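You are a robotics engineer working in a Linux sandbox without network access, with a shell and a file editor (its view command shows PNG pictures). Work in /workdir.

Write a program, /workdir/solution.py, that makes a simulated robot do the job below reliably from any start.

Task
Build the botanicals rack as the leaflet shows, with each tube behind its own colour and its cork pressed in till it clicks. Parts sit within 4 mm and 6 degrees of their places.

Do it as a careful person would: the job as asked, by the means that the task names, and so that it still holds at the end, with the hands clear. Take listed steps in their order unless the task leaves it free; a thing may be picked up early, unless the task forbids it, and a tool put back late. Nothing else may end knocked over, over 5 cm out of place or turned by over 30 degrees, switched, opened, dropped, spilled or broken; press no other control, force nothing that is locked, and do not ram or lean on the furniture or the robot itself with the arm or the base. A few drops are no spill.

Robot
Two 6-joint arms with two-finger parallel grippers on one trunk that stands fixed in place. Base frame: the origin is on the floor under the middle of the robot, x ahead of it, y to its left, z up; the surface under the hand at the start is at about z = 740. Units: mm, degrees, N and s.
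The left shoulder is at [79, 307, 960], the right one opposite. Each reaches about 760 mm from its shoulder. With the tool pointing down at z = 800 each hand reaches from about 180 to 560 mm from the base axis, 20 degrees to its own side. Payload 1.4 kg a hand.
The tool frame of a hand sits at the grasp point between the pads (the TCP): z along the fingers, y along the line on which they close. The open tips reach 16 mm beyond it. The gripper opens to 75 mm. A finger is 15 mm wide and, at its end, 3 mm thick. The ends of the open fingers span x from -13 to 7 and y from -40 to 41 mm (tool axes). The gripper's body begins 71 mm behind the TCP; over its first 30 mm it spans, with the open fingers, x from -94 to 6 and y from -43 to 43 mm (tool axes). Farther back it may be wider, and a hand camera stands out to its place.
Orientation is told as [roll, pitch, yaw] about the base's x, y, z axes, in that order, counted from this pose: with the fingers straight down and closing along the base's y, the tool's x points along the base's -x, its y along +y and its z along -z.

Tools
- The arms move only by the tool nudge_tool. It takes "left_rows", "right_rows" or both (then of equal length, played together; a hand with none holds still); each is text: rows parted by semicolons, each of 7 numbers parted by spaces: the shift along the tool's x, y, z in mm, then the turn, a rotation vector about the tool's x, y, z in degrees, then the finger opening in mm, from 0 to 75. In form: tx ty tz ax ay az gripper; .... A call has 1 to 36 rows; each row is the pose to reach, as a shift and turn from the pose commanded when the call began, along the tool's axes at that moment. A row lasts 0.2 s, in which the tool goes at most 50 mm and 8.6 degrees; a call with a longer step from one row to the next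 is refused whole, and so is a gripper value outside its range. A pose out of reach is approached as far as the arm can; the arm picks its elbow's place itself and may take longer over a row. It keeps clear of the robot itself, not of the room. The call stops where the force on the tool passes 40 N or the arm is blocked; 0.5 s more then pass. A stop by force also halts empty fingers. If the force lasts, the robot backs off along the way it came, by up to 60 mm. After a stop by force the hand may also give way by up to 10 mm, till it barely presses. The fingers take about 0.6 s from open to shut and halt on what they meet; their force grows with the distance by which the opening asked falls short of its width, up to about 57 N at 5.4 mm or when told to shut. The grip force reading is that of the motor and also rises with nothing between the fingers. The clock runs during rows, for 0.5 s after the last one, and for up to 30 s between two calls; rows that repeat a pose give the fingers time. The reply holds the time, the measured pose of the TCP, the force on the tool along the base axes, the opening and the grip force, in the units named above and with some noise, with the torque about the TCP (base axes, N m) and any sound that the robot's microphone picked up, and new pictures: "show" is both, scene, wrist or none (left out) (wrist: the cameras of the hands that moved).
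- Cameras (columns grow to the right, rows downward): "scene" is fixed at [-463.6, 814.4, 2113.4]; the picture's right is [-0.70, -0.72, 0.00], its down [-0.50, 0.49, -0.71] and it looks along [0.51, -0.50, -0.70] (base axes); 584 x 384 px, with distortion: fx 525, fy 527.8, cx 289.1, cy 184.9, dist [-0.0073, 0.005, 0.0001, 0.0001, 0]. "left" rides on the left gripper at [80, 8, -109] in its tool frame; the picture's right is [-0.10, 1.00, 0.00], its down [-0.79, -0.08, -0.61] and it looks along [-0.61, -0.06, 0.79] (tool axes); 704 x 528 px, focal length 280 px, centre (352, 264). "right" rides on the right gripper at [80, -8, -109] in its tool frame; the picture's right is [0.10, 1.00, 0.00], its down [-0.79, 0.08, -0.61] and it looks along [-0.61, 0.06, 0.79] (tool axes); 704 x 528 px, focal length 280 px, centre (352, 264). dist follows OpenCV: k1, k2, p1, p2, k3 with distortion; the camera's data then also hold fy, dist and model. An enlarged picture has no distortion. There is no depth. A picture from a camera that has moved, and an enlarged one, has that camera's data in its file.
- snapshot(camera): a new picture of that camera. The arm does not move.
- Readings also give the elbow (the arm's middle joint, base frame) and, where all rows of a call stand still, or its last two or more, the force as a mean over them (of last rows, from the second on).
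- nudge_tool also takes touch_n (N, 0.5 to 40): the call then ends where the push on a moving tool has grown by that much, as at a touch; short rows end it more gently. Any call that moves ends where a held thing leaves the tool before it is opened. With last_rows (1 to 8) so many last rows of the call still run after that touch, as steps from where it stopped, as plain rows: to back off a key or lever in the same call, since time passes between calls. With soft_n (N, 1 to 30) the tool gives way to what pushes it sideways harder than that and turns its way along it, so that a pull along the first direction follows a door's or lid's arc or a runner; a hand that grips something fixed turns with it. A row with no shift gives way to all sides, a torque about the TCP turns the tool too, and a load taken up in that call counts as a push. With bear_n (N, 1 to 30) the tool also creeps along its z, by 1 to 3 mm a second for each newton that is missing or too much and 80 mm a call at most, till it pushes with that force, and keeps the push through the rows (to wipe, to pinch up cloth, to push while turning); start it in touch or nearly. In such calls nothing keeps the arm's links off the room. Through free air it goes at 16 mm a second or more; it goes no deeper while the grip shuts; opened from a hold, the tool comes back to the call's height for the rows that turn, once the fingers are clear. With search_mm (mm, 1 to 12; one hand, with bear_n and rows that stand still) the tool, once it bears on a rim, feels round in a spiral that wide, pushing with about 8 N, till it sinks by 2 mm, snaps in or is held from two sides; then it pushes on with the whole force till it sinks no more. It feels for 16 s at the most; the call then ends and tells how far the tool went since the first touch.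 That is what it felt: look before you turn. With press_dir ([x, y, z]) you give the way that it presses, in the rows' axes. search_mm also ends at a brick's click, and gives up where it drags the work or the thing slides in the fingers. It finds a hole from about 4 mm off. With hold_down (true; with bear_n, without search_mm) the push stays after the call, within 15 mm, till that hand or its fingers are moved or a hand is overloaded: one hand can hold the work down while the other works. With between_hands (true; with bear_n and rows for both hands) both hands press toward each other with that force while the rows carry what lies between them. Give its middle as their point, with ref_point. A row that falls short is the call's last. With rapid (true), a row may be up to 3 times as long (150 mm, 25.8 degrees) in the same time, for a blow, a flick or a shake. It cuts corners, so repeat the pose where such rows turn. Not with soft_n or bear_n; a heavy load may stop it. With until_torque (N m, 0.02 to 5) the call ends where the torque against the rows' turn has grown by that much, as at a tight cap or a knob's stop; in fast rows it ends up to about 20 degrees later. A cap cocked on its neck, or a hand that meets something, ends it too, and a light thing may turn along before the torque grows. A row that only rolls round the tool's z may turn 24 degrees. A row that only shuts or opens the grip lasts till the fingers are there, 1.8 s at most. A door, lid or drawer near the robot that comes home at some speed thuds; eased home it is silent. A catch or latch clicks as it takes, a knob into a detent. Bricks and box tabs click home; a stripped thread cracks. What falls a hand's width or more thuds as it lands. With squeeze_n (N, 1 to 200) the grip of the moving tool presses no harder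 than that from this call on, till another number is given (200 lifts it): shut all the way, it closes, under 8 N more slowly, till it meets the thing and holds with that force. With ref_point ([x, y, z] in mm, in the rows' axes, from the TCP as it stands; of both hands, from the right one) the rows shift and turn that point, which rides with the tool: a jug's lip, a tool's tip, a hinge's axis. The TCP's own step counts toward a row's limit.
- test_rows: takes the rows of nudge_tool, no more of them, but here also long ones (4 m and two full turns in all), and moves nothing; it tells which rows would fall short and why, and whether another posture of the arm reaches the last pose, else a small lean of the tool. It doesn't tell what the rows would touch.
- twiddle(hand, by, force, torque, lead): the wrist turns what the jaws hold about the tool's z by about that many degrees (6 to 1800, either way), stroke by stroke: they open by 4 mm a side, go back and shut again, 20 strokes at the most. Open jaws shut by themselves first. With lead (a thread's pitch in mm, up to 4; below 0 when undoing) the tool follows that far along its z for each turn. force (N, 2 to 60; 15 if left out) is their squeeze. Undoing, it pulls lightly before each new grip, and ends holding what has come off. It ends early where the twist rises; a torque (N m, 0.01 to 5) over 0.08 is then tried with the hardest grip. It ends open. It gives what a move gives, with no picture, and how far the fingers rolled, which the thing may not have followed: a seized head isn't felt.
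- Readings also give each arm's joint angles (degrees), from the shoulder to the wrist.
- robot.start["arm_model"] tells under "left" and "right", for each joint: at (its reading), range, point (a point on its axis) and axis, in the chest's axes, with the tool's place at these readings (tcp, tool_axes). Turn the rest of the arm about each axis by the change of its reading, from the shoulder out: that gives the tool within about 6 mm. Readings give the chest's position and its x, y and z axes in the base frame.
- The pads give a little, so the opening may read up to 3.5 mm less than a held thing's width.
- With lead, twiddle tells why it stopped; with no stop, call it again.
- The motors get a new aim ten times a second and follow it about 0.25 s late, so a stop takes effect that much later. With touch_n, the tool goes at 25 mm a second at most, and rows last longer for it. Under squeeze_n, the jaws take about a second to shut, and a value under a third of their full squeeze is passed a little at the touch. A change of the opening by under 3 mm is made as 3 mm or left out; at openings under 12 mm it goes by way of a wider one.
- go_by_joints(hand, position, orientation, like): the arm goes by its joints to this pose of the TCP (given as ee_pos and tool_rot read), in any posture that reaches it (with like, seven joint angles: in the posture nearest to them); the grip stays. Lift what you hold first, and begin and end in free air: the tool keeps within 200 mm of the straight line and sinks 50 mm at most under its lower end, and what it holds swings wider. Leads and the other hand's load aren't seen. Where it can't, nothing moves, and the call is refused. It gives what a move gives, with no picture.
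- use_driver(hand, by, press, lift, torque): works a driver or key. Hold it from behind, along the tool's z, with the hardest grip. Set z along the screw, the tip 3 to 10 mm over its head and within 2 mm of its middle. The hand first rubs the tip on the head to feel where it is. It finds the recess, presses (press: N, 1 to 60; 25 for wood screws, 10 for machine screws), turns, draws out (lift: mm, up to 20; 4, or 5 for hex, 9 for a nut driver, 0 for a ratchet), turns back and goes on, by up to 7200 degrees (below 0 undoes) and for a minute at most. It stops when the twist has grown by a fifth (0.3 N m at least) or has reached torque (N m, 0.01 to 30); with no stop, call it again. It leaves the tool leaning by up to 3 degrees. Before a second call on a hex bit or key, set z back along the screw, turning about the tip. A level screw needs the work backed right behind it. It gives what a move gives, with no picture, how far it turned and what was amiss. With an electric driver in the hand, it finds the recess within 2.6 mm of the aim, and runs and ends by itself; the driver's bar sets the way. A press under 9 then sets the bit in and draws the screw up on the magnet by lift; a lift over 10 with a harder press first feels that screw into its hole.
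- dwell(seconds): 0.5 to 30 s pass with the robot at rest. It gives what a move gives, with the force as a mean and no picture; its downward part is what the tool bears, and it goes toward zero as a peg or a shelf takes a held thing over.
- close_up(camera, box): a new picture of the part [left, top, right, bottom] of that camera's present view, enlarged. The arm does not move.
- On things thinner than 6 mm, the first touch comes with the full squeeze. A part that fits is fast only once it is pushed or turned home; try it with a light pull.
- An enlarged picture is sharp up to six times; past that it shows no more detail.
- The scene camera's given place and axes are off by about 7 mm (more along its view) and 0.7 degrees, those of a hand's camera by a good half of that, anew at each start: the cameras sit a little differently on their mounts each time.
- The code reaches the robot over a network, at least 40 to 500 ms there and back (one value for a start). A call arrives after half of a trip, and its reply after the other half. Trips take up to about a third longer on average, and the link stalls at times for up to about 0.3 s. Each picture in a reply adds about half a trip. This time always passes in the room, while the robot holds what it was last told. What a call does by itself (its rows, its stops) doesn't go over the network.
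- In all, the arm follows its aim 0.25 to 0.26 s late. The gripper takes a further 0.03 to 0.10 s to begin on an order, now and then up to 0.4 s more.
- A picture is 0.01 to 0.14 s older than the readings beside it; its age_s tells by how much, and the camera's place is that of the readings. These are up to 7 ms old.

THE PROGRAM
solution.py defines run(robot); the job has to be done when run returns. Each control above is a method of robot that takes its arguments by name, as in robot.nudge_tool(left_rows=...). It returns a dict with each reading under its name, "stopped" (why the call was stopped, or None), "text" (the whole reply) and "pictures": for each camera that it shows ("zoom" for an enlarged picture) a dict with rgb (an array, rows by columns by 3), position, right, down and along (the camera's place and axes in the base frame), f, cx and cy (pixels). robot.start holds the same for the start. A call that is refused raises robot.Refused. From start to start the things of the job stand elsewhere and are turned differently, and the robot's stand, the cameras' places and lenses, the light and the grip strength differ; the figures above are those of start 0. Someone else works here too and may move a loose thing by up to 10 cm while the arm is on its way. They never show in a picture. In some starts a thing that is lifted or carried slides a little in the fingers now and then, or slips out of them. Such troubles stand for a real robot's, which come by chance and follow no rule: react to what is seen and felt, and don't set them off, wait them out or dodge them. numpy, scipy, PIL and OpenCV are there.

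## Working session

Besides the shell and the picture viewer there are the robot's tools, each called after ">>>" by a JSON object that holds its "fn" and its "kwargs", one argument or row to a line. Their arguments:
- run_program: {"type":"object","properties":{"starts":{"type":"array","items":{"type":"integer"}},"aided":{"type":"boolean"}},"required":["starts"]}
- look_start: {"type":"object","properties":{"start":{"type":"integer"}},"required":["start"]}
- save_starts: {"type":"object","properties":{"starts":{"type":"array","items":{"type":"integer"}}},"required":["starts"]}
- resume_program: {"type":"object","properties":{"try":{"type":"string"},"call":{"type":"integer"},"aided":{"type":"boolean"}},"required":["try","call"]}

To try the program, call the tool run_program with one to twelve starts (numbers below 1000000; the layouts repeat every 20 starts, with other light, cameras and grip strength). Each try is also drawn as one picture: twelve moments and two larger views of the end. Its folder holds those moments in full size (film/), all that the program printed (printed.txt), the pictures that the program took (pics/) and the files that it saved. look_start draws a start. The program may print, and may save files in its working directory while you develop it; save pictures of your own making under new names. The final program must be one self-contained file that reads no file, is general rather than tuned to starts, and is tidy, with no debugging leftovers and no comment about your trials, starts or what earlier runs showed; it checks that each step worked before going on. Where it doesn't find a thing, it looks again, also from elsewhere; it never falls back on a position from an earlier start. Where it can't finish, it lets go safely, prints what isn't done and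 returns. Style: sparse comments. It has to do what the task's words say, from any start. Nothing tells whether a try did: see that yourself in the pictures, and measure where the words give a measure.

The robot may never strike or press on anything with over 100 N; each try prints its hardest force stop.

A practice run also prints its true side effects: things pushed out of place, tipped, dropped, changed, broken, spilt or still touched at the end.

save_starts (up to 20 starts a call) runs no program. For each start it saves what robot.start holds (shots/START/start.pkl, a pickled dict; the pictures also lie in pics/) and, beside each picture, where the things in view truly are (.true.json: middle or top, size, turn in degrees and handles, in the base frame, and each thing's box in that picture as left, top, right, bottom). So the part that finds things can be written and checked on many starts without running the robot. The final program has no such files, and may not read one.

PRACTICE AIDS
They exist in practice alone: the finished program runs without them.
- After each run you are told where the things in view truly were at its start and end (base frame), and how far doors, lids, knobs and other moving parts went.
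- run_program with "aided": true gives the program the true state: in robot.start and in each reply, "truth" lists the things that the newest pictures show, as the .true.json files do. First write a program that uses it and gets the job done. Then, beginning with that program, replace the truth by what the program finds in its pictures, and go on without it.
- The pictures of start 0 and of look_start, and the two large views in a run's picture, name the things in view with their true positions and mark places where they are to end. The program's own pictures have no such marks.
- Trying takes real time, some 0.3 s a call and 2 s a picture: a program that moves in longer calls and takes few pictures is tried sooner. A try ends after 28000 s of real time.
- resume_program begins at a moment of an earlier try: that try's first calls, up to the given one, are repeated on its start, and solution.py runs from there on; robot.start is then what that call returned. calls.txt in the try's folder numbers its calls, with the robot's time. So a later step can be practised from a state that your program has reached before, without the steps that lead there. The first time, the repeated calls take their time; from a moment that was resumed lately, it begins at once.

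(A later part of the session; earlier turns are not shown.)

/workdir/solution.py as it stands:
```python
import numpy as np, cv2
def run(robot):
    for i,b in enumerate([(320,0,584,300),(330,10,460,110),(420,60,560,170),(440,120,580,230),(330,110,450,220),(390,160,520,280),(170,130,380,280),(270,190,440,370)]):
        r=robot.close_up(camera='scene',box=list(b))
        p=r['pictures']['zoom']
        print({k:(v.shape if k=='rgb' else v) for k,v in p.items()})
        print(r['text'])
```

>>> {"fn": "run_program", "kwargs": {
  "starts": [5]
}}

```text
start 5: the program ran to its end; ended at 1 s after 8 calls; force stops 0; side effects: none; picture: runs/002_start5/film.png
truly, at the start (base frame, mm): slate rack base middle [465.0, 38.0, 752.0], turned -84.0 degrees; rack side middle [412.0, 266.0, 786.0], turned -88.0 degrees; rack side middle [316.0, 324.0, 786.0], turned -83.0 degrees; holed rail middle [326.0, 18.0, 746.0], turned -80.0 degrees; juniper tube middle [430.0, -278.0, 807.0], turned -99.0 degrees; coriander tube middle [380.0, -214.0, 807.0], turned -99.0 degrees; pink pepper tube middle [421.0, -332.0, 807.0], turned -99.0 degrees; lemon peel tube middle [362.0, -322.0, 807.0], turned -99.0 degrees; cardamom tube middle [371.0, -268.0, 807.0], turned -99.0 degrees; pestle middle [439.0, -223.0, 813.0], turned -99.0 degrees; cork middle [470.0, 236.0, 753.0], turned -84.0 degrees; cork middle [576.0, 238.0, 753.0], turned -77.0 degrees; cork middle [497.0, 383.0, 753.0], turned -97.0 degrees; cork middle [613.0, 155.0, 753.0], turned -103.0 degrees; cork middle [523.0, 275.0, 753.0], turned -58.0 degrees; filling block middle [401.0, -273.0, 758.0], turned -99.0 degrees
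truly, at the end (base frame, mm): slate rack base middle [465.0, 38.0, 752.0], turned -84.0 degrees; rack side middle [412.0, 266.0, 786.0], turned -88.0 degrees; rack side middle [316.0, 324.0, 786.0], turned -83.0 degrees; holed rail middle [326.0, 18.0, 746.0], turned -80.0 degrees; juniper tube middle [430.0, -278.0, 807.0], turned -99.0 degrees; coriander tube middle [380.0, -214.0, 807.0], turned -99.0 degrees; pink pepper tube middle [421.0, -332.0, 807.0], turned -99.0 degrees; lemon peel tube middle [362.0, -322.0, 807.0], turned -99.0 degrees; cardamom tube middle [371.0, -268.0, 807.0], turned -99.0 degrees; pestle middle [439.0, -223.0, 813.0], turned -99.0 degrees; cork middle [470.0, 236.0, 753.0], turned -84.0 degrees; cork middle [576.0, 238.0, 753.0], turned -77.0 degrees; cork middle [497.0, 383.0, 753.0], turned -97.0 degrees; cork middle [613.0, 155.0, 753.0], turned -103.0 degrees; cork middle [523.0, 275.0, 753.0], turned -58.0 degrees; filling block middle [401.0, -273.0, 758.0], turned -99.0 degrees
{'position': array([ 123.7, -645.4, 1377.4]), 'right': array([ 0.8972, -0.4417,  0.    ]), 'down': array([-0.2882, -0.5854, -0.7578]), 'along': array([ 0.3347,  0.6798, -0.6525]), 'f': 676.0, 'cx': 192.0, 'cy': 237.3, 'age_s': 0.123, 'rgb': (385, 584, 3)}
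1.29 times; it has an f, cx and cy of its own
{'position': array([ 123.7, -645.4, 1377.4]), 'right': array([ 0.8972, -0.4417,  0.    ]), 'down': array([-0.2882, -0.5854, -0.7578]), 'along': array([ 0.3347,  0.6798, -0.6525]), 'f': 2026.9, 'cx': -117.4, 'cy': 672.5, 'age_s': 0.111, 'rgb': (385, 584, 3)}
3.86 times; it has an f, cx and cy of its own
{'position': array([ 123.7, -645.4, 1377.4]), 'right': array([ 0.8972, -0.4417,  0.    ]), 'down': array([-0.2882, -0.5854, -0.7578]), 'along': array([ 0.3347,  0.6798, -0.6525]), 'f': 1843.0, 'cx': -414.2, 'cy': 436.9, 'age_s': 0.098, 'rgb': (385, 584, 3)}
3.51 times; it has an f, cx and cy of its own
{'position': array([ 123.7, -645.4, 1377.4]), 'right': array([ 0.8972, -0.4417,  0.    ]), 'down': array([-0.2882, -0.5854, -0.7578]), 'along': array([ 0.3347,  0.6798, -0.6525]), 'f': 1844.5, 'cx': -485.2, 'cy': 227.2, 'age_s': 0.085, 'rgb': (385, 584, 3)}
3.51 times; it has an f, cx and cy of its own
{'position': array([ 123.7, -645.4, 1377.4]), 'right': array([ 0.8972, -0.4417,  0.    ]), 'down': array([-0.2882, -0.5854, -0.7578]), 'along': array([ 0.3347,  0.6798, -0.6525]), 'f': 1845.9, 'cx': -63.0, 'cy': 262.1, 'age_s': 0.062, 'rgb': (385, 584, 3)}
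3.52 times; it has an f, cx and cy of its own
{'position': array([ 123.7, -645.4, 1377.4]), 'right': array([ 0.8972, -0.4417,  0.    ]), 'down': array([-0.2882, -0.5854, -0.7578]), 'along': array([ 0.3347,  0.6798, -0.6525]), 'f': 1691.0, 'cx': -242.8, 'cy': 79.9, 'age_s': 0.106, 'rgb': (385, 584, 3)}
3.22 times; it has an f, cx and cy of its own
{'position': array([ 123.7, -645.4, 1377.4]), 'right': array([ 0.8972, -0.4417,  0.    ]), 'down': array([-0.2882, -0.5854, -0.7578]), 'along': array([ 0.3347,  0.6798, -0.6525]), 'f': 1353.9, 'cx': 328.3, 'cy': 140.9, 'age_s': 0.083, 'rgb': (385, 584, 3)}
2.58 times; it has an f, cx and cy of its own
{'position': array([ 123.7, -645.4, 1377.4]), 'right': array([ 0.8972, -0.4417,  0.    ]), 'down': array([-0.2882, -0.5854, -0.7578]), 'along': array([ 0.3347,  0.6798, -0.6525]), 'f': 1127.9, 'cx': 150.2, 'cy': -11.1, 'age_s': 0.07, 'rgb': (385, 584, 3)}
2.15 times; it has an f, cx and cy of its own
```

>>> {"fn": "look_start", "kwargs": {
  "start": 5
}}

```text
time: 0.0
left_ee_pos: [269.0, 459.5, 987.7]
left_tool_rot: [0.9, -0.2, 0.0]
left_contact_force: [0.0, 0.4, 0.6]
left_torque: [0.02, -0.02, 0.0]
left_gripper_width: 75.1
left_grip_force: 0.0
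left_joint angles: [-31.9, 5.2, 0.0, 97.4, 76.8, 90.7, -31.9]
left_elbow: [98.1, 323.0, 1222.9]
right_ee_pos: [300.9, -145.3, 961.8]
right_tool_rot: [0.4, 0.1, -0.1]
right_contact_force: [0.0, -0.3, 0.4]
right_torque: [0.0, -0.03, 0.01]
right_gripper_width: 75.1
right_grip_force: 0.1
right_joint angles: [28.3, 11.4, 0.0, 96.2, 72.3, 89.6, 28.4]
right_elbow: [122.9, -266.0, 1219.0]
chest position: [0.2, 0.0, 959.9]
chest axes: [[1.0, -0.0004, 0.0], [0.0004, 1.0, 0.0], [0.0, 0.0, 1.0]]
pictures: runs/003_start5/pics/000_scene.png, runs/003_start5/pics/000_right.png, runs/003_start5/pics/000_left.png
```

```bash
cd /workdir; ls -R runs/002_start5; cat runs/002_start5/calls.txt; cat > /tmp/mont.py <<'E'
import sys,cv2,numpy as np
out=sys.argv[1]; n=int(sys.argv[2]); fs=sys.argv[3:]
ims=[cv2.imread(f) for f in fs]
h=max(i.shape[0] for i in ims); w=max(i.shape[1] for i in ims)
ims=[cv2.copyMakeBorder(i,0,h-i.shape[0],0,w-i.shape[1],0) for i in ims]
for i,f in zip(ims,fs): cv2.putText(i,f.split('/')[-1],(4,14),0,0.5,(0,255,255),1)
while len(ims)%n: ims.append(np.zeros_like(ims[0]))
cv2.imwrite(out,np.vstack([np.hstack(ims[i:i+n]) for i in range(0,len(ims),n)]))
E
python3 /tmp/mont.py /tmp/m.png 3 runs/002_start5/pics/*zoom*.png
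```

```text
runs/002_start5:
calls.txt
film
film.png
pics
printed.txt
solution.py

runs/002_start5/film:
00_0s.png
01_0s.png
02_0s.png
03_0s.png
04_0s.png
05_0s.png
06_1s.png
07_1s.png
08_1s.png
09_1s.png
10_1s.png
11_1s.png

runs/002_start5/pics:
000_left.json
000_left.png
000_right.json
000_right.png
000_scene.json
000_scene.png
001_zoom.json
001_zoom.png
002_zoom.json
002_zoom.png
003_zoom.json
003_zoom.png
004_zoom.json
004_zoom.png
005_zoom.json
005_zoom.png
006_zoom.json
006_zoom.png
007_zoom.json
007_zoom.png
008_zoom.json
008_zoom.png
1 0.1 s close_up
2 0.2 s close_up
3 0.3 s close_up
4 0.4 s close_up
5 0.5 s close_up
6 0.7 s close_up
7 0.8 s close_up
8 0.9 s close_up
```

View /tmp/m.png

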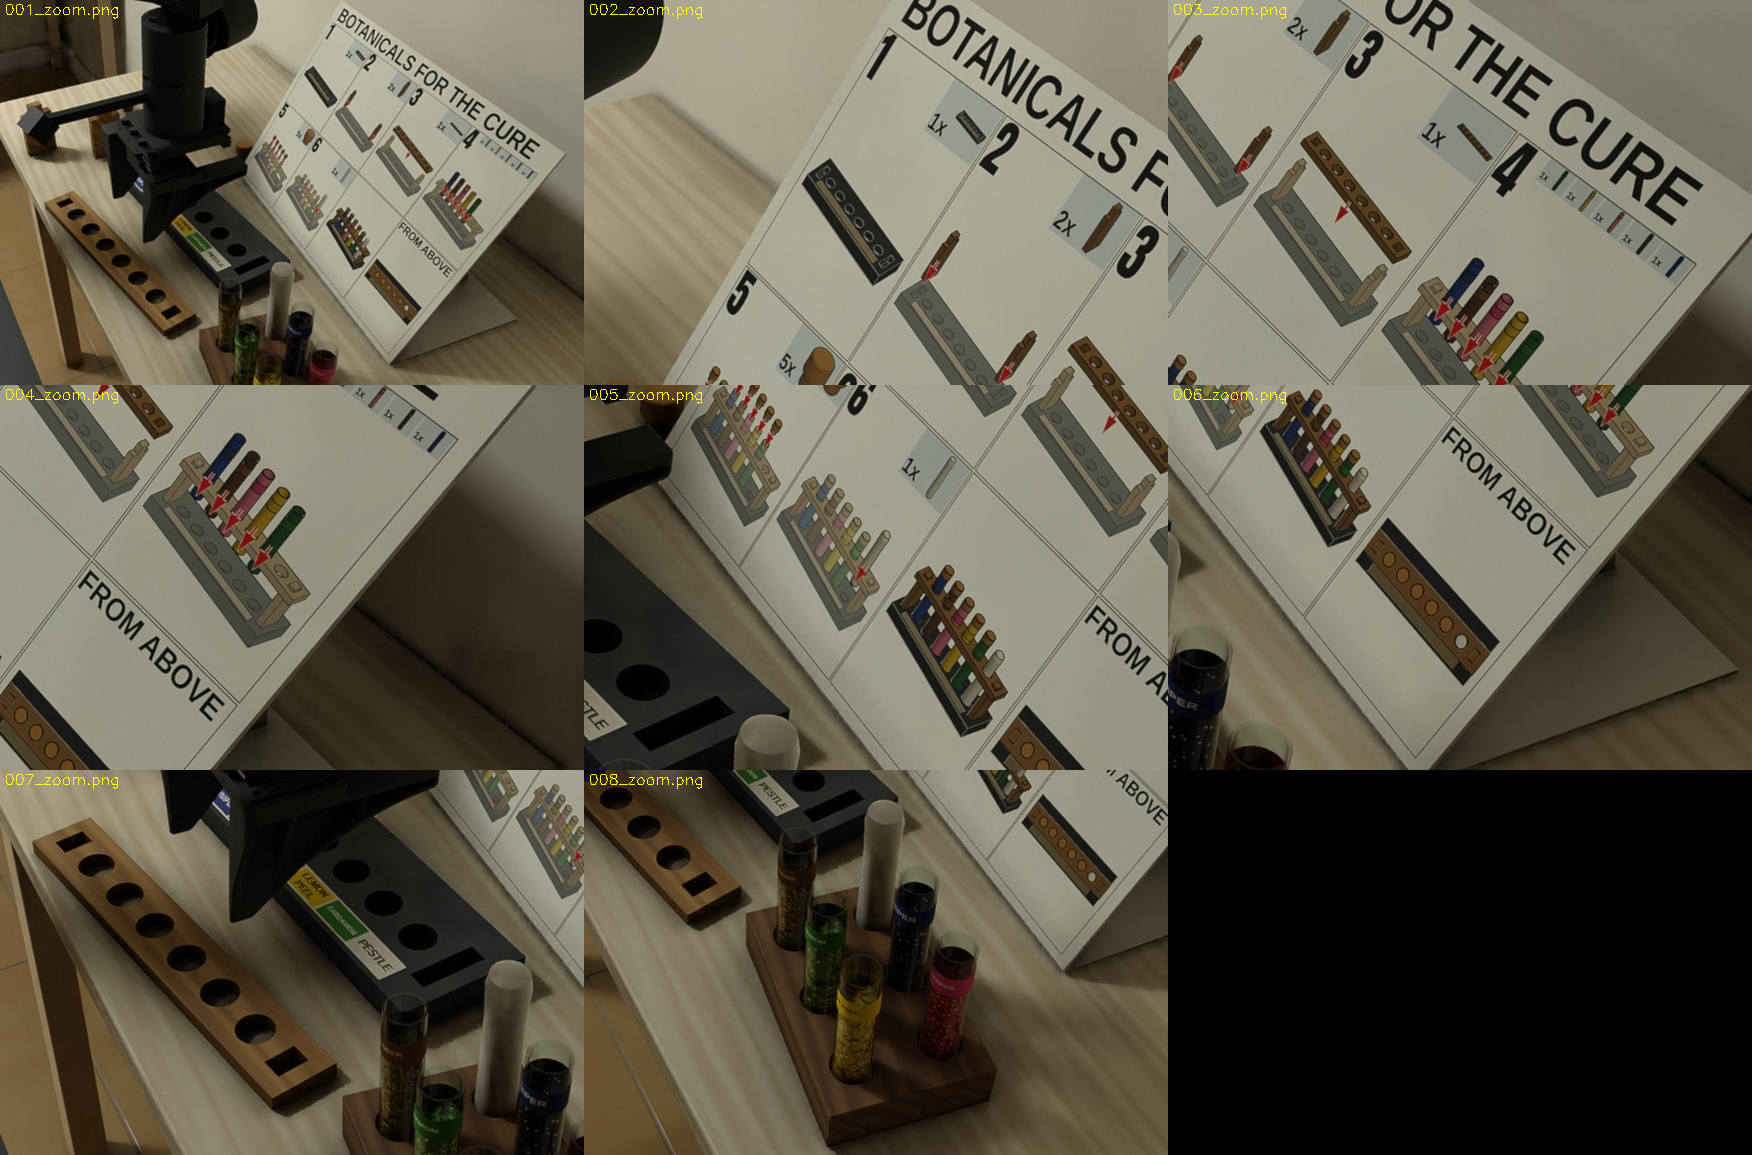

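View /workdir/runs/003_start5/pics/000_right.png

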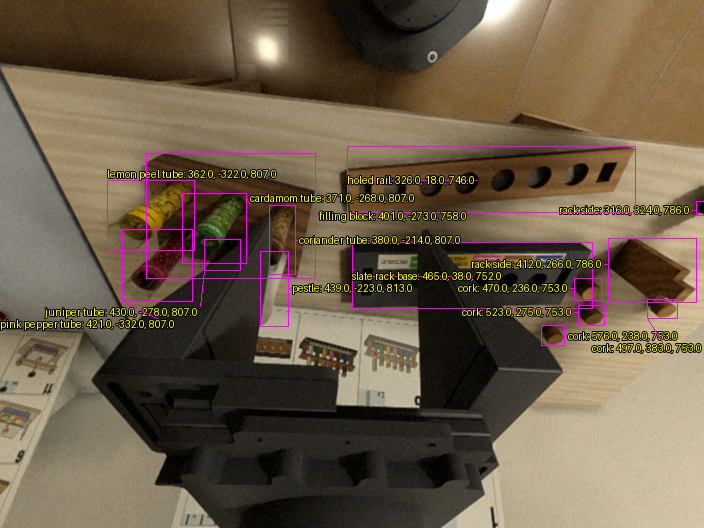

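```bash
cd /workdir; cat > /tmp/t3.py <<'E'
import pickle, json, numpy as np, cv2
def things(s):
    out=[]
    for c in ('scene','left','right'):
        for x in json.load(open(f'shots/{s}/pics/000_{c}.true.json'))['things']:
            if not any(o['name']==x['name'] and o['centre']==x['centre'] for o in out): out.append(x)
    return out
ims=[]
for s in range(20):
    t=things(s)
    im=np.full((400,600,3),255,np.uint8)
    P=lambda x,y:(int(250-y*.5),int(390-x*.5))
    for x in t:
        c=np.array(x['centre'][:2]);a=np.radians(x['yaw']);R=np.array([[np.cos(a),-np.sin(a)],[np.sin(a),np.cos(a)]])
        q=[P(*(c+R@(np.array(k)*x['size'][:2])/2)) for k in ((1,1),(1,-1),(-1,-1),(-1,1))]
        cv2.polylines(im,[np.array(q)],True,(0,0,0),1)
        if 'base' in x['name']:
            cv2.line(im,P(*c),P(*(c+R@[100,0])),(0,0,255),2)
    for y in (300,-300):
        cv2.circle(im,P(60,y),5,(255,0,0),-1);cv2.circle(im,P(60,y),250,(255,200,200),1)
    cv2.putText(im,str(s),(5,20),0,.7,(0,0,255),2); cv2.rectangle(im,(0,0),(599,399),(0,0,0))
    ims.append(cv2.resize(im,None,fx=.75,fy=.75,interpolation=cv2.INTER_AREA))
    g=lambda n:[(x['centre'][:2],x['yaw']) for x in t if n in x['name']]
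    print(s,'base',g('base'),'rail',g('rail'),'sides',g('side'),'blk',g('block'),'leaf',g('leaflet'),len(g('cork')),set(x['name'] for x in t if not any(k in x['name'] for k in ('base','rail','side','block','leaflet','cork','tube','pestle'))))
cv2.imwrite('/tmp/m.png',np.vstack([np.hstack(ims[i:i+4]) for i in range(0,20,4)]))
E
python3 /tmp/t3.py
```

```text
0 base [([469.0, -28.0], -102.0)] rail [([324.0, -119.0], 94.0)] sides [([399.0, 212.0], -101.0), ([338.0, 322.0], -100.0)] blk [] leaf [] 5 {'curing dish'}
1 base [([406.0, -49.0], -96.0)] rail [([278.0, -20.0], -92.0)] sides [([323.0, 171.0], -79.0), ([325.0, 299.0], -63.0)] blk [] leaf [([633.0, 15.0], -94.0)] 5 set()
2 base [([478.0, 29.0], 71.0)] rail [([322.0, -136.0], -93.0)] sides [([315.0, 246.0], -109.0), ([361.0, 323.0], -79.0)] blk [] leaf [] 5 {'curing dish'}
3 base [([424.0, -121.0], 89.0)] rail [([273.0, -135.0], 71.0)] sides [([235.0, 138.0], -94.0), ([248.0, 189.0], -95.0)] blk [([449.0, -462.0], -84.0)] leaf [] 5 set()
4 base [([413.0, -100.0], -70.0)] rail [([259.0, -154.0], -89.0)] sides [([350.0, 120.0], -130.0), ([267.0, 159.0], -104.0)] blk [([424.0, -395.0], -83.0)] leaf [] 5 set()
5 base [([465.0, 38.0], -84.0)] rail [([326.0, 18.0], -80.0)] sides [([412.0, 266.0], -88.0), ([316.0, 324.0], -83.0)] blk [([401.0, -273.0], -99.0)] leaf [] 5 set()
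6 base [([494.0, -12.0], -122.0)] rail [([322.0, 11.0], 92.0)] sides [([357.0, 220.0], -79.0), ([404.0, 295.0], -66.0)] blk [([417.0, -359.0], -91.0)] leaf [] 5 set()
7 base [([366.0, -41.0], -95.0)] rail [([231.0, -35.0], -94.0)] sides [([253.0, 161.0], -108.0), ([305.0, 266.0], -67.0)] blk [([335.0, -339.0], -54.0)] leaf [] 5 set()
8 base [([482.0, -58.0], -92.0)] rail [([343.0, -44.0], -95.0)] sides [([345.0, 181.0], -116.0), ([329.0, 243.0], -96.0)] blk [([384.0, -357.0], -83.0)] leaf [] 5 set()
9 base [([500.0, 30.0], 74.0)] rail [([335.0, -46.0], -89.0)] sides [([380.0, 263.0], -58.0), ([393.0, 314.0], -77.0)] blk [] leaf [] 5 {'curing dish'}
10 base [([470.0, -48.0], -85.0)] rail [([330.0, -15.0], -88.0)] sides [([394.0, 198.0], -68.0), ([346.0, 273.0], -115.0)] blk [([522.0, -339.0], -117.0)] leaf [] 5 set()
11 base [([460.0, -34.0], -81.0)] rail [([317.0, 7.0], 87.0)] sides [([324.0, 231.0], -63.0), ([331.0, 283.0], -94.0)] blk [([405.0, -354.0], -98.0)] leaf [] 5 set()
12 base [([426.0, 6.0], -103.0)] rail [([269.0, 11.0], -91.0)] sides [([292.0, 216.0], -106.0), ([267.0, 276.0], -103.0)] blk [([401.0, -280.0], -119.0)] leaf [] 5 set()
13 base [([499.0, 6.0], 89.0)] rail [([347.0, -22.0], -82.0)] sides [([346.0, 202.0], -106.0), ([333.0, 274.0], -78.0)] blk [([491.0, -315.0], -100.0)] leaf [] 5 set()
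14 base [([434.0, -8.0], -95.0)] rail [([320.0, -39.0], -88.0)] sides [([303.0, 160.0], -97.0), ([267.0, 230.0], -69.0)] blk [([356.0, -349.0], -83.0)] leaf [] 5 set()
15 base [([494.0, -17.0], -68.0)] rail [([324.0, -116.0], 86.0)] sides [([381.0, 192.0], -117.0), ([355.0, 312.0], -100.0)] blk [([466.0, -296.0], -87.0)] leaf [] 5 set()
16 base [([505.0, -3.0], -90.0)] rail [([356.0, 15.0], -90.0)] sides [([335.0, 220.0], -106.0), ([405.0, 254.0], -81.0)] blk [([380.0, -360.0], -90.0)] leaf [] 5 set()
17 base [([460.0, -48.0], 86.0)] rail [([289.0, -88.0], -84.0)] sides [([319.0, 110.0], -84.0), ([345.0, 228.0], -89.0)] blk [] leaf [([679.0, -23.0], -94.0)] 5 set()
18 base [([520.0, -49.0], 91.0)] rail [([340.0, -57.0], 78.0)] sides [([294.0, 178.0], -117.0), ([341.0, 315.0], -61.0)] blk [([426.0, -340.0], -86.0)] leaf [] 5 set()
19 base [([505.0, 13.0], -85.0)] rail [([348.0, 10.0], -100.0)] sides [([340.0, 258.0], -74.0), ([376.0, 364.0], -89.0)] blk [([447.0, -288.0], -89.0)] leaf [] 5 set()
```

View /tmp/m.png

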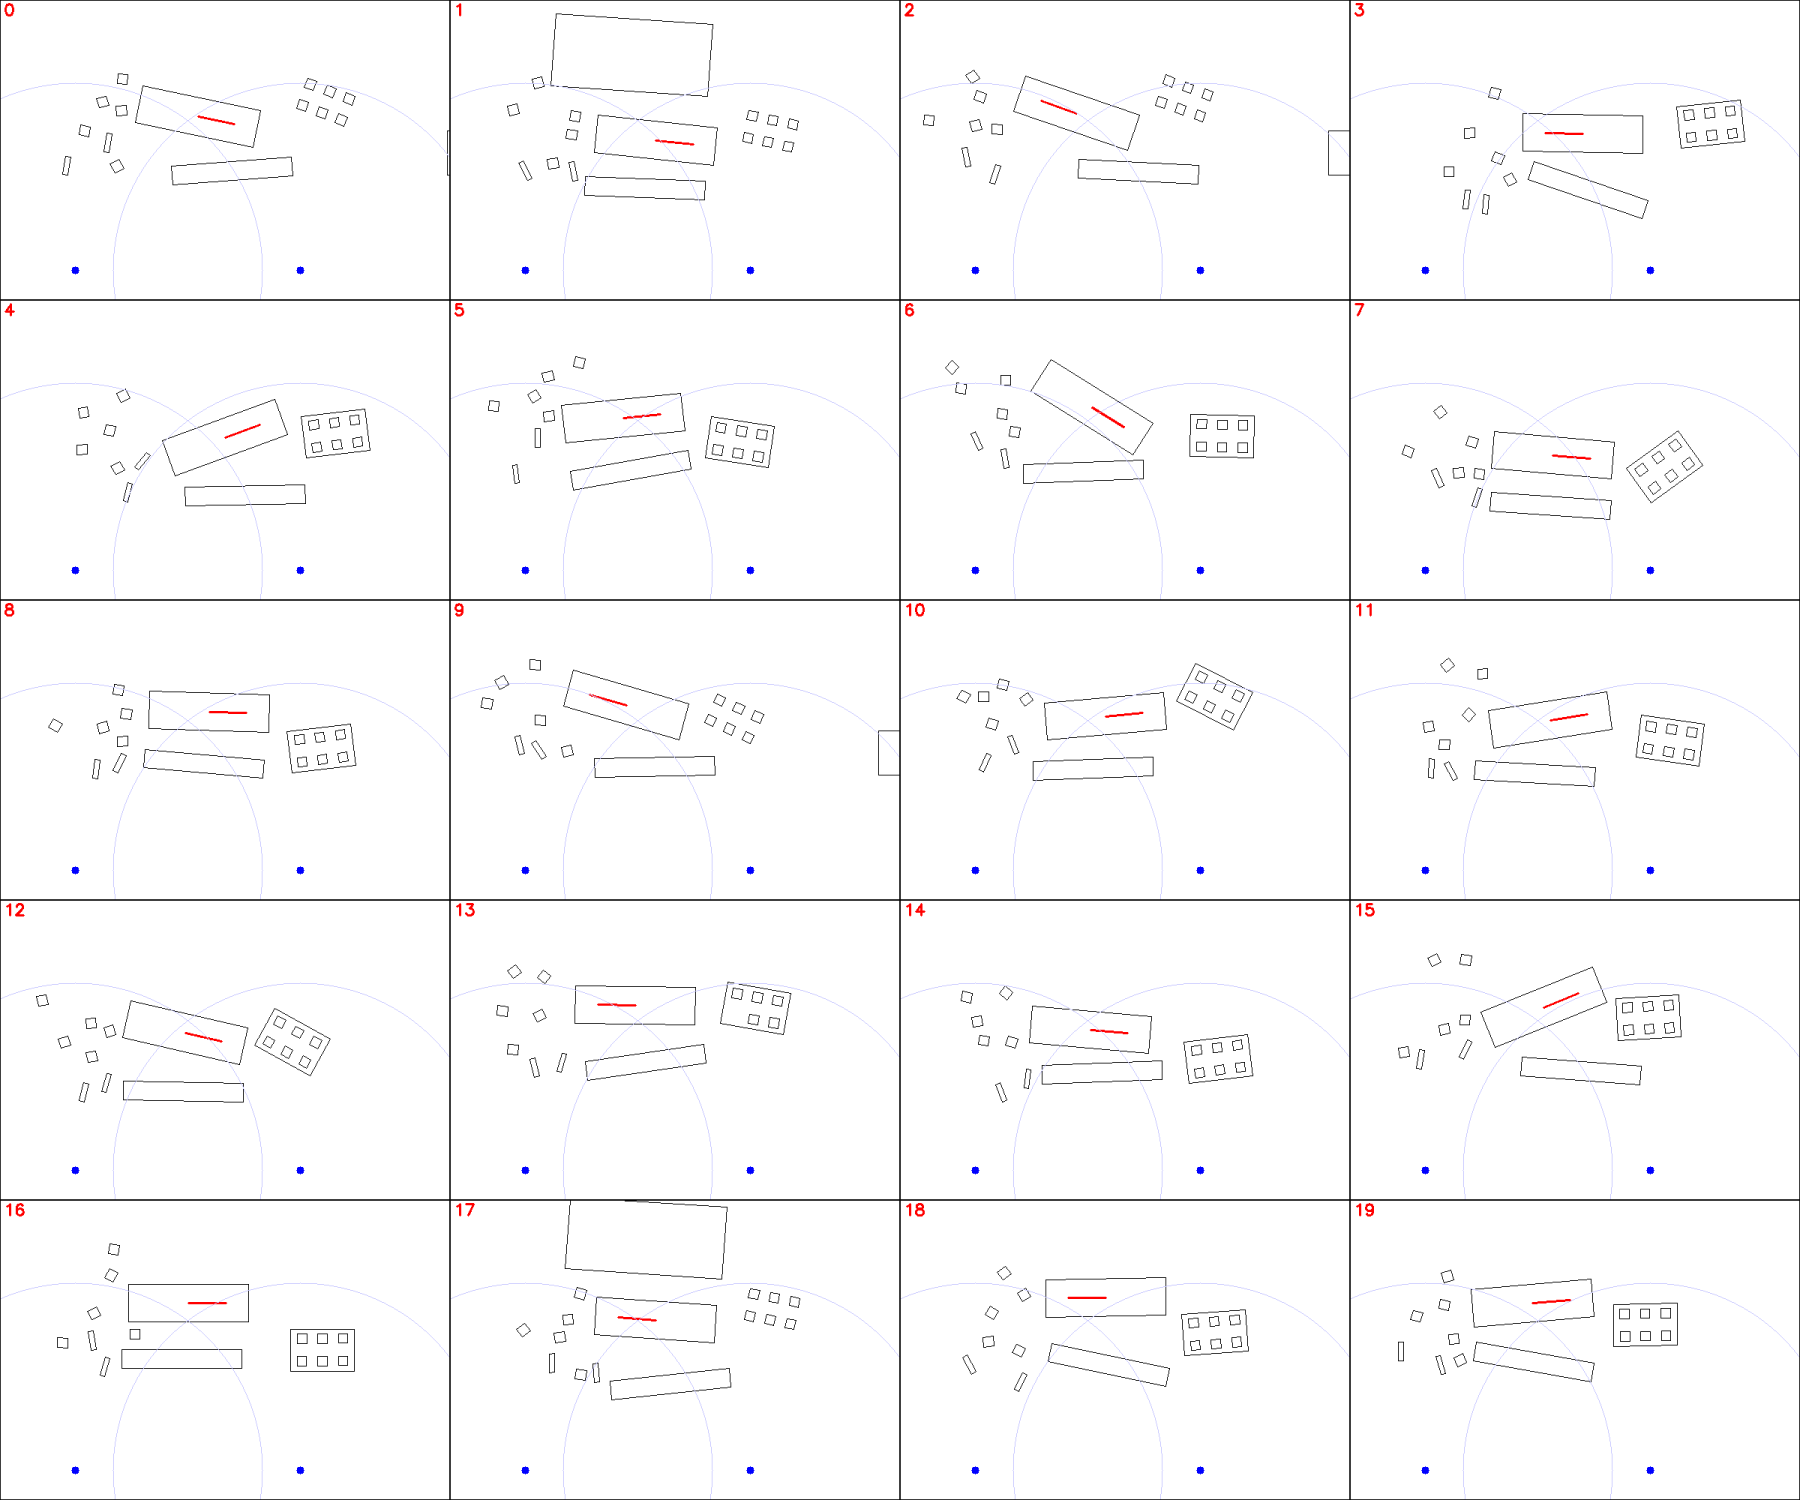

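```bash
mkdir -p /workdir/dev; cd /workdir/dev; cat > kin.py <<'E'
import numpy as np, cv2, pickle, time
from scipy.spatial.transform import Rotation as Rot
R0=np.diag([-1.,1,-1])
def rv(v): return cv2.Rodrigues(np.asarray(v,float).reshape(3,1))[0]
def logr(R): return Rot.from_matrix(R).as_rotvec()
def T_(R=None,p=(0,0,0)):
    T=np.eye(4); T[:3,3]=p
    if R is not None: T[:3,:3]=R
    return T
def inv(T): return T_(T[:3,:3].T,-T[:3,:3].T@T[:3,3])
def rpy(a): return Rot.from_euler('xyz',a,degrees=True).as_matrix()@R0
def to_rpy(R): return Rot.from_matrix(R@R0).as_euler('xyz',degrees=True)
def rz(d): return rv([0,0,np.radians(d)])
def ry(d): return rv([0,np.radians(d),0])
def rx(d): return rv([np.radians(d),0,0])
def tool(p,yaw=0,tilt=0): return T_(rz(yaw)@ry(-tilt)@R0,p)
def ap(T,P): return np.asarray(P,float)@T[:3,:3].T+T[:3,3]
J=[0,1,3,4,5,6]
class Kin:
    def __init__(s,start,h):
        m=start['arm_model'][h]; c=np.array(start['chest position']); A=np.array(start['chest axes']).T
        s.at=np.array(m['at'])[J]; s.rng=np.array(m['range'])[J]
        s.pt=np.array(m['point'])[J]@A.T+c; s.ax=np.array(m['axis'])[J]@A.T
        s.ax/=np.linalg.norm(s.ax,axis=1)[:,None]
        u,_,vt=np.linalg.svd(A@np.array(m['tool_axes']).T)
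        s.T0=T_(u@vt,A@m['tcp']+c)
    def fk(s,q,full=False):
        T=np.eye(4); P=[];A=[]
        for i in range(6):
            P.append(ap(T,s.pt[i])); A.append(T[:3,:3]@s.ax[i])
            R=rv(s.ax[i]*np.radians(q[i]-s.at[i])); T=T@T_(R,s.pt[i]-R@s.pt[i])
        T=T@s.T0
        return (T,np.array(P),np.array(A)) if full else T
    def ik(s,T,q=None):
        q=np.array(s.at if q is None else q,float)
        for _ in range(60):
            F,P,A=s.fk(q,True)
            e=np.r_[T[:3,3]-F[:3,3],200*logr(T[:3,:3]@F[:3,:3].T)]
            if np.linalg.norm(e)<.05: break
            Jm=np.vstack([np.cross(A,F[:3,3]-P).T,200*A.T])
            d=np.degrees(np.linalg.solve(Jm.T@Jm+25*np.eye(6),Jm.T@e))
            q=np.clip(q+d*min(1,20/np.abs(d).max()),s.rng[:,0],s.rng[:,1])
        return q,np.linalg.norm(e)
def pose(r,h): return T_(rpy(r[h+'_tool_rot']),r[h+'_ee_pos'])
def cam_T(p):
    u,_,vt=np.linalg.svd(np.array([p['right'],p['down'],p['along']],float).T)
    return T_(u@vt,p['position'])
E
cat > /tmp/t4.py <<'E'
import sys; sys.path.insert(0,'/workdir/dev')
from kin import *
np.set_printoptions(precision=3,suppress=True,linewidth=150)
for h in ('left','right'):
  K=Kin(pickle.load(open('/workdir/shots/0/start.pkl','rb')),h)
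  for s in range(6):
    d=pickle.load(open(f'/workdir/shots/{s}/start.pkl','rb'))
    T=pose(d,h); F=K.fk(np.array(d[h+'_joint angles'])[J]); C=inv(T)@cam_T(d['pictures'][h])
    print(h,s,F[:3,3]-T[:3,3],np.degrees(logr(F[:3,:3]@T[:3,:3].T)),C[:3,3],np.degrees(logr(C[:3,:3])))
  print(C)
  T,P,A=K.fk([0,0,90,0,90,0],True); print(T,P,A)
K=Kin(pickle.load(open('/workdir/shots/0/start.pkl','rb')),'left')
for z in (760,820,870,950,1000):
  o=[]
  for t in (0,10,20,30,40,50,60):
    ok=[x for x in range(100,800,10) if (lambda q,e:e<1 and q[2]>20)(*K.ik(tool([60+x,300,z],0,t),[0,30,80,60,90,0]))]
    o.append((t,ok[0],ok[-1]))
  print(z,o)
E
python3 /tmp/t4.py
```

```text
left 0 [ 0.016 -0.403  0.232] [ 0.003  0.019 -0.021] [  79.356    7.163 -109.259] [-28.446 -31.291  91.76 ]
left 1 [0.131 0.127 0.072] [ 0.043 -0.076  0.076] [  79.51     7.481 -109.013] [-28.404 -31.381  91.772]
left 2 [-0.093  0.07   0.08 ] [ 0.023 -0.035 -0.024] [  79.648    7.459 -108.965] [-28.547 -31.369  91.856]
left 3 [-0.444  0.027  0.033] [ 0.008  0.048 -0.122] [  79.354    7.57  -109.07 ] [-28.423 -31.406  91.791]
left 4 [-0.217 -0.198 -0.116] [-0.033 -0.089 -0.022] [  79.573    7.641 -108.585] [-28.389 -31.443  91.738]
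left 5 [-0.475 -0.052 -0.055] [ 0.014  0.059 -0.021] [  79.421    7.208 -108.678] [-28.488 -31.382  91.711]
[[  -0.097   -0.787   -0.61    79.421]
 [   0.995   -0.076   -0.059    7.208]
 [  -0.      -0.613    0.79  -108.678]
 [   0.       0.       0.       1.   ]]
[[   0.       0.       1.     565.308]
 [   0.       1.      -0.     299.786]
 [  -1.       0.       0.    1239.907]
 [   0.       0.       0.       1.   ]] [[  60.02   299.976  919.1  ]
 [  80.001  299.933  960.   ]
 [  79.993  299.947 1223.95 ]
 [ 325.063  299.814 1283.961]
 [ 399.001  299.841 1323.445]
 [ 434.368  299.816 1283.944]] [[ 0.  0. -1.]
 [ 0.  1.  0.]
 [ 0.  1.  0.]
 [ 0.  1.  0.]
 [ 0. -0.  1.]
 [-1.  0. -0.]]
right 0 [-0.348  0.274 -0.498] [ 0.148  0.069 -0.019] [  79.768   -8.113 -109.27 ] [-30.561 -27.654  81.112]
right 1 [-0.122  0.016 -0.214] [0.009 0.06  0.077] [  79.771   -8.046 -109.198] [-30.455 -27.721  81.101]
right 2 [-0.134  0.399 -0.398] [0.044 0.023 0.103] [  79.817   -7.884 -108.965] [-30.663 -27.818  81.068]
right 3 [-0.401  0.171  0.331] [ 0.029 -0.037 -0.123] [  79.783   -7.811 -109.403] [-30.598 -27.755  81.118]
right 4 [-0.595  0.079  0.013] [0.02  0.054 0.079] [  79.9     -8.033 -109.229] [-30.51  -27.658  81.05 ]
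right 5 [-0.154  0.068 -0.161] [ 0.001  0.009 -0.016] [  79.776   -7.976 -109.319] [-30.6   -27.787  80.975]
[[   0.099   -0.786   -0.61    79.776]
 [   0.995    0.079    0.06    -7.976]
 [   0.001   -0.613    0.79  -109.319]
 [   0.       0.       0.       1.   ]]
[[  -0.       0.       1.     565.115]
 [  -0.       1.      -0.    -300.154]
 [  -1.      -0.      -0.    1239.904]
 [   0.       0.       0.       1.   ]] [[  59.78  -300.024  919.1  ]
 [  79.745 -299.984  960.   ]
 [  79.816 -299.986 1224.054]
 [ 324.813 -300.124 1283.964]
 [ 398.812 -300.124 1323.414]
 [ 434.118 -300.14  1283.939]] [[ 0.  0.  1.]
 [ 0.  1.  0.]
 [ 0.  1. -0.]
 [ 0.  1. -0.]
 [-0. -0. -1.]
 [ 1. -0. -0.]]
760 [(0, 100, 480), (10, 100, 530), (20, 140, 570), (30, 190, 610), (40, 230, 650), (50, 260, 690), (60, 320, 710)]
820 [(0, 100, 480), (10, 100, 520), (20, 100, 560), (30, 100, 600), (40, 190, 650), (50, 250, 680), (60, 290, 720)]
870 [(0, 100, 460), (10, 100, 510), (20, 100, 550), (30, 100, 590), (40, 110, 640), (50, 150, 680), (60, 260, 710)]
950 [(0, 100, 410), (10, 100, 470), (20, 100, 520), (30, 100, 560), (40, 100, 610), (50, 100, 650), (60, 160, 690)]
1000 [(0, 100, 350), (10, 100, 430), (20, 100, 490), (30, 100, 540), (40, 100, 590), (50, 100, 630), (60, 110, 680)]
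```

```bash
cd /workdir/dev; cat > explib.py <<'E'
LOG=[]
class Bot:
    def __init__(s,robot):
        s.robot=robot; s.r=robot.start; s.K={h:Kin(robot.start,h) for h in ('left','right')}
        s.cmd={h:pose(s.r,h) for h in ('left','right')}
        for h in s.cmd: s.cmd[h][:3,:3]=R0
        s.grip={'left':75,'right':75}
        LOG.append(('start',{},robot.start))
    def call(s,name,tag='',**k):
        r=getattr(s.robot,name)(**k)
        if 'left_ee_pos' in r: s.r=r
        LOG.append((name+':'+tag,dict(k,cmd={h:s.cmd[h].copy() for h in s.cmd}),r)); return r
    def move(s,h,T,grip=None,step=30,hold=0,tag='',**k):
        if grip is not None: s.grip[h]=grip
        D=inv(s.cmd[h])@T; w=np.degrees(logr(D[:3,:3])); t=D[:3,3]
        n=int(max(1,np.ceil(np.linalg.norm(t)/step),np.ceil(np.linalg.norm(w)/6)))
        rows=[np.r_[t*min(i,n)/n,w*min(i,n)/n,s.grip[h]] for i in range(1,n+1+hold)]
        s.cmd[h]=T.copy()
        r=s.call('nudge_tool',tag,**{h+'_rows':'; '.join(' '.join('%.3f'%v for v in r) for r in rows)},**k)
        E=inv(T)@pose(r,h)
        print(h,tag,np.round(T[:3,3],1),'err',np.round(pose(r,h)[:3,3]-T[:3,3],1),np.round(np.degrees(logr(E[:3,:3])),1),'F',r[h+'_contact_force'],'w',r[h+'_gripper_width'],r['stopped'])
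        return r
    def save(s):
        pickle.dump(LOG,open('log.pkl','wb'))
def find(r,n): return [t for t in r['truth'] if n in t['name']]
E
cat > e1.py <<'E'
def run(robot):
    b=Bot(robot)
    tr=robot.start['truth']
    if isinstance(tr,dict): tr=tr['things']
    g=lambda n:[t for t in tr if n in t['name']]
    B=np.array(g('base')[0]['centre'])
    b.move('right',tool([250,-400,1000],0,0))
    for i,(dx,dy,z,yaw,tilt) in enumerate([(-60,60,950,0,0),(-20,60,880,0,0),(-20,120,830,0,10),(-20,0,850,-30,20),(0,-80,870,-40,35),(0,0,900,0,30),(0,100,900,30,10),(0,0,900,-60,20),(-50,0,980,-20,20),(0,60,850,-90,0),(-20,60,880,0,0),(0,120,950,0,10),(-20,60,880,0,0)]):
        b.move('left',tool([B[0]+dx,B[1]+dy,z],yaw,tilt),show='wrist',tag=str(i))
        if i in (1,2):
            for box in ([0,50,352,314],[352,50,704,314],[176,100,528,364]):
                b.call('close_up',camera='left',box=box)
    b.move('left',tool([300,250,950],0,0),show='wrist')
    for w in (60,45,30,20,10,0,75):
        b.move('left',tool([300,250,950],0,0),grip=w,hold=3,show='wrist',tag='w%d'%w)
    b.move('left',tool([250,400,1000],0,0))
    for i,(dx,dy,z,yaw,tilt) in enumerate([(-60,-60,950,0,0),(-20,-60,880,0,0),(-20,-100,850,0,10),(-20,0,850,30,20),(0,80,870,40,35),(0,0,900,0,30),(0,-100,930,-30,10),(0,0,900,60,20),(-50,0,980,20,20),(0,-60,930,90,0),(-20,-60,880,0,0)]):
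        b.move('right',tool([B[0]+dx,B[1]+dy,z],yaw,tilt),show='wrist',tag=str(i))
    print(b.r['text'])
    print(b.r.keys())
    b.save()
E
cat kin.py explib.py e1.py > ../solution.py
```

```text
(no output)
```

>>> {"fn": "run_program", "kwargs": {
  "starts": [1],
  "aided": true
}}

```text
start 1: the program ran to its end; ended at 78 s after 40 calls; force stops 0; side effects: none; picture: runs/004_start1/film.png
truly, at the start (base frame, mm): slate rack base middle [406.0, -49.0, 752.0], turned -96.0 degrees; rack side middle [323.0, 171.0, 786.0], turned -79.0 degrees; rack side middle [325.0, 299.0, 786.0], turned -63.0 degrees; holed rail middle [278.0, -20.0, 746.0], turned -92.0 degrees; juniper tube middle [459.0, -361.0, 807.0], turned -102.0 degrees; coriander tube middle [412.0, -295.0, 807.0], turned -102.0 degrees; pink pepper tube middle [448.0, -415.0, 807.0], turned -102.0 degrees; lemon peel tube middle [389.0, -402.0, 807.0], turned -102.0 degrees; cardamom tube middle [401.0, -348.0, 807.0], turned -102.0 degrees; pestle middle [471.0, -307.0, 813.0], turned -102.0 degrees; cork middle [421.0, 175.0, 753.0], turned -99.0 degrees; cork middle [344.0, 225.0, 753.0], turned -81.0 degrees; cork middle [487.0, 331.0, 753.0], turned 104.0 degrees; cork middle [470.0, 166.0, 753.0], turned -98.0 degrees; cork middle [559.0, 265.0, 753.0], turned -75.0 degrees; leaflet middle [633.0, 15.0, 873.0], turned -94.0 degrees
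truly, at the end (base frame, mm): slate rack base middle [406.0, -49.0, 752.0], turned -96.0 degrees; rack side middle [323.0, 171.0, 786.0], turned -79.0 degrees; rack side middle [325.0, 299.0, 786.0], turned -63.0 degrees; holed rail middle [278.0, -20.0, 746.0], turned -92.0 degrees; juniper tube middle [459.0, -361.0, 807.0], turned -102.0 degrees; coriander tube middle [412.0, -295.0, 807.0], turned -102.0 degrees; pink pepper tube middle [448.0, -415.0, 807.0], turned -102.0 degrees; lemon peel tube middle [389.0, -402.0, 807.0], turned -102.0 degrees; cardamom tube middle [401.0, -348.0, 807.0], turned -102.0 degrees; pestle middle [471.0, -307.0, 813.0], turned -102.0 degrees; cork middle [421.0, 175.0, 753.0], turned -99.0 degrees; cork middle [344.0, 225.0, 753.0], turned -81.0 degrees; cork middle [487.0, 331.0, 753.0], turned 104.0 degrees; cork middle [470.0, 166.0, 753.0], turned -98.0 degrees; cork middle [559.0, 265.0, 753.0], turned -75.0 degrees; filling block middle [430.0, -355.0, 758.0], turned -102.0 degrees
50.] err [ 0.2 -1.   0.3] [-0.5 -0.1 -0.1] F [-0.6, 0.7, -0.2] w 0.0 None
left w75 [300. 250. 950.] err [ 0.2 -1.2  0.4] [-0.5 -0.1 -0. ] F [0.6, 0.9, -0.6] w 74.9 None
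left  [ 250.  400. 1000.] err [-1.  -0.3 -2.2] [-0.7  0.4  0.1] F [0.6, -0.9, -0.1] w 74.9 None
right 0 [ 346. -109.  950.] err [-2.5  0.5 -7.9] [0.  0.5 0. ] F [-3.3, -1.9, -0.5] w 74.9 None
right 1 [ 386. -109.  880.] err [-2.3 -2.2 -5.7] [0.4 0.6 0.1] F [-1.2, -0.2, 0.7] w 74.9 None
right 2 [ 386. -149.  850.] err [-0.3 -1.3 -6.4] [ 0.9  0.5 -0.4] F [3.4, 2.3, 0.3] w 74.9 None
right 3 [386. -49. 850.] err [-0.5 -5.2 -5.9] [0.8 0.7 0.1] F [-1.1, -0.9, 0.5] w 74.9 None
right 4 [406.  31. 870.] err [ 0.6 -4.1 -7.1] [0.7 0.6 0.1] F [3.2, 2.5, 0.2] w 74.9 None
right 5 [406. -49. 900.] err [ -2.7  -2.  -13.7] [ 1.1  0.8 -1.1] F [-1.3, -0.3, -1.4] w 74.9 None
right 6 [ 406. -149.  930.] err [-0.7 -1.7 -7.3] [ 0.9 -0.6 -0.7] F [-1.7, -0.4, 0.2] w 74.9 None
right 7 [406. -49. 900.] err [ 1.4 -4.1 -6.1] [0.9 0.8 0.4] F [1.0, 1.9, 1.2] w 74.9 None
right 8 [356. -49. 980.] err [ -0.9  -0.9 -12.9] [ 0.6  1.2 -0.6] F [0.3, -0.3, -1.1] w 74.9 None
right 9 [ 406. -109.  930.] err [ 0.   0.9 -6.5] [-0.1  0.8  0.3] F [1.1, 0.3, 0.1] w 74.9 None
right 10 [ 386. -109.  880.] err [  0.5  -2.2 -10.5] [ 1.1  0.5 -0.4] F [3.0, 1.9, 0.1] w 74.9 None
time: 78.0
left_ee_pos: [249.0, 400.2, 997.7]
left_tool_rot: [0.7, 0.4, -0.1]
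left_contact_force: [0.4, 0.0, -0.1]
left_torque: [0.02, -0.01, 0.01]
left_gripper_width: 74.9
left_grip_force: 0.0
left_joint angles: [-22.7, -3.9, 0.0, 104.5, 79.5, 90.8, -22.8]
left_elbow: [62.0, 300.9, 1222.9]
right_ee_pos: [386.5, -111.2, 869.5]
right_tool_rot: [-1.1, 0.5, 0.4]
right_contact_force: [3.0, 1.9, 0.1]
right_torque: [-0.01, 0.04, 0.03]
right_gripper_width: 74.9
right_grip_force: 0.0
right_joint angles: [27.4, 36.2, 0.0, 82.2, 62.6, 90.7, 26.9]
right_elbow: [216.0, -219.0, 1173.0]
right joints allow a turn about the tool's z of: [90.0, -150.0]
chest position: [-0.1, -0.0, 959.8]
chest axes: [[1.0, 0.0, 0.0], [0.0, 1.0, 0.0], [0.0, 0.0, 1.0]]
dict_keys(['stopped', 'text', 'time', 'left_ee_pos', 'left_tool_rot', 'left_contact_force', 'left_torque', 'left_gripper_width', 'left_grip_force', 'left_joint angles', 'left_elbow', 'right_ee_pos', 'right_tool_rot', 'right_contact_force', 'right_torque', 'right_gripper_width', 'right_grip_force', 'right_joint angles', 'right_elbow', "right joints allow a turn about the tool's z of", 'chest position', 'chest axes', 'truth', 'pictures'])
```

```bash
cd /workdir/runs/004_start1; head -22 printed.txt; ls . pics | tr '\n' ' '; python3 /tmp/mont.py /tmp/m.png 3 pics/00[2-9]_*.png pics/010*.png
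```

```text
right  [ 250. -400. 1000.] err [ 1.7  0.5 -2.2] [ 0.5  0.2 -0. ] F [3.0, -1.7, 1.8] w 74.9 None
left 0 [346.  11. 950.] err [1.5 0.8 0. ] [ 0.1 -0.5  0. ] F [0.2, 0.1, 0.7] w 74.9 None
left 1 [386.  11. 880.] err [-1.6  1.1 -0.6] [-0.4  0.1 -0.1] F [-3.9, 2.6, -1.1] w 74.9 None
left 2 [386.  71. 830.] err [-1.4 -0.1 -1.9] [-0.3  0.5 -0.2] F [2.9, -2.7, -0.2] w 74.9 None
left 3 [386. -49. 850.] err [1.  1.9 0.8] [-0.2 -0.2 -0.7] F [-3.5, 2.6, -1.0] w 74.9 None
left 4 [ 406. -129.  870.] err [-0.4  3.5  0.9] [-0.4  0.2 -0.2] F [-1.3, 2.5, 0.1] w 74.9 None
left 5 [406. -49. 900.] err [-1.5 -0.3 -5.5] [-0.2  0.4  0.8] F [2.8, -3.0, -0.9] w 74.9 None
left 6 [406.  51. 900.] err [ 2.  -0.9 -2.2] [-0.1 -0.4  0.1] F [2.2, -1.7, 1.6] w 74.9 None
left 7 [406. -49. 900.] err [1.  2.8 0.8] [-0.6  0.  -0.5] F [-4.4, 3.7, -1.6] w 74.9 None
left 8 [356. -49. 980.] err [ 1.3  2.7 -3.5] [-0.4  0.3 -0.1] F [-4.3, 4.4, -1.8] w 74.9 None
left 9 [406.  11. 850.] err [-0.2 -0.8  2.7] [-0.2 -0.1 -0.2] F [0.5, -1.2, -1.0] w 74.9 None
left 10 [386.  11. 880.] err [ 0.  -0.3 -2.1] [-0.4  0.2  0.3] F [3.9, -3.3, 0.6] w 74.9 None
left 11 [406.  71. 950.] err [-0.6 -1.7 -3.5] [-0.1  0.3 -0.1] F [2.5, -2.9, 0.0] w 74.9 None
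left 12 [386.  11. 880.] err [1.8 0.9 1. ] [-0.1 -0.7 -0.1] F [0.2, -0.5, -0.2] w 74.9 None
left  [300. 250. 950.] err [ 1.5 -0.6  0. ] [-0.7 -0.5 -0.1] F [0.0, 0.0, 0.2] w 74.9 None
left w60 [300. 250. 950.] err [ 0.5 -0.1  0.1] [-0.8 -0.1 -0.1] F [-0.4, -0.3, -0.6] w 60.1 None
left w45 [300. 250. 950.] err [ 0.5 -0.6  0.2] [-0.4 -0.1 -0.2] F [-0.1, -0.2, 0.0] w 45.0 None
left w30 [300. 250. 950.] err [ 0.2 -0.9  0.3] [-0.4 -0.1 -0.1] F [-0.9, -0.5, -0.6] w 29.9 None
left w20 [300. 250. 950.] err [ 0.2 -1.   0.3] [-0.5 -0.1 -0.1] F [0.3, 0.4, -0.3] w 20.2 None
left w10 [300. 250. 950.] err [ 0.2 -0.8  0.3] [-0.5 -0.1 -0.1] F [-0.5, 0.0, 0.0] w 10.1 None
left w0 [300. 250. 950.] err [ 0.2 -1.   0.3] [-0.5 -0.1 -0.1] F [-0.6, 0.7, -0.2] w 0.0 None
left w75 [300. 250. 950.] err [ 0.2 -1.2  0.4] [-0.5 -0.1 -0. ] F [0.6, 0.9, -0.6] w 74.9 None
.: calls.txt film film.png log.pkl pics printed.txt solution.py  pics: 000_left.json 000_left.png 000_right.json 000_right.png 000_scene.json 000_scene.png 002_left.json 002_left.png 003_left.json 003_left.png 004_zoom.json 004_zoom.png 005_zoom.json 005_zoom.png 006_zoom.json 006_zoom.png 008_left.json 008_left.png 009_zoom.json 009_zoom.png 010_zoom.json 010_zoom.png 011_zoom.json 011_zoom.png 012_left.json 012_left.png 013_left.json 013_left.png 015_left.json 015_left.png 016_left.json 016_left.png 017_left.json 017_left.png 019_left.json 019_left.png 020_left.json 020_left.png 022_left.json 022_left.png 023_left.json 023_left.png 025_left.json 025_left.png 026_left.json 026_left.png 027_left.json 027_left.png 029_left.json 029_left.png 030_left.json 030_left.png 031_left.json 031_left.png 033_left.json 033_left.png 034_left.json 034_left.png 035_left.json 035_left.png 038_right.json 038_right.png 039_right.json 039_right.png 041_right.json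 041_right.png 042_right.json 042_right.png 043_right.json 043_right.png 044_right.json 044_right.png 046_right.json 046_right.png 047_right.json 047_right.png 049_right.json 049_right.png 050_right.json 050_right.png 052_right.json 052_right.png 
```

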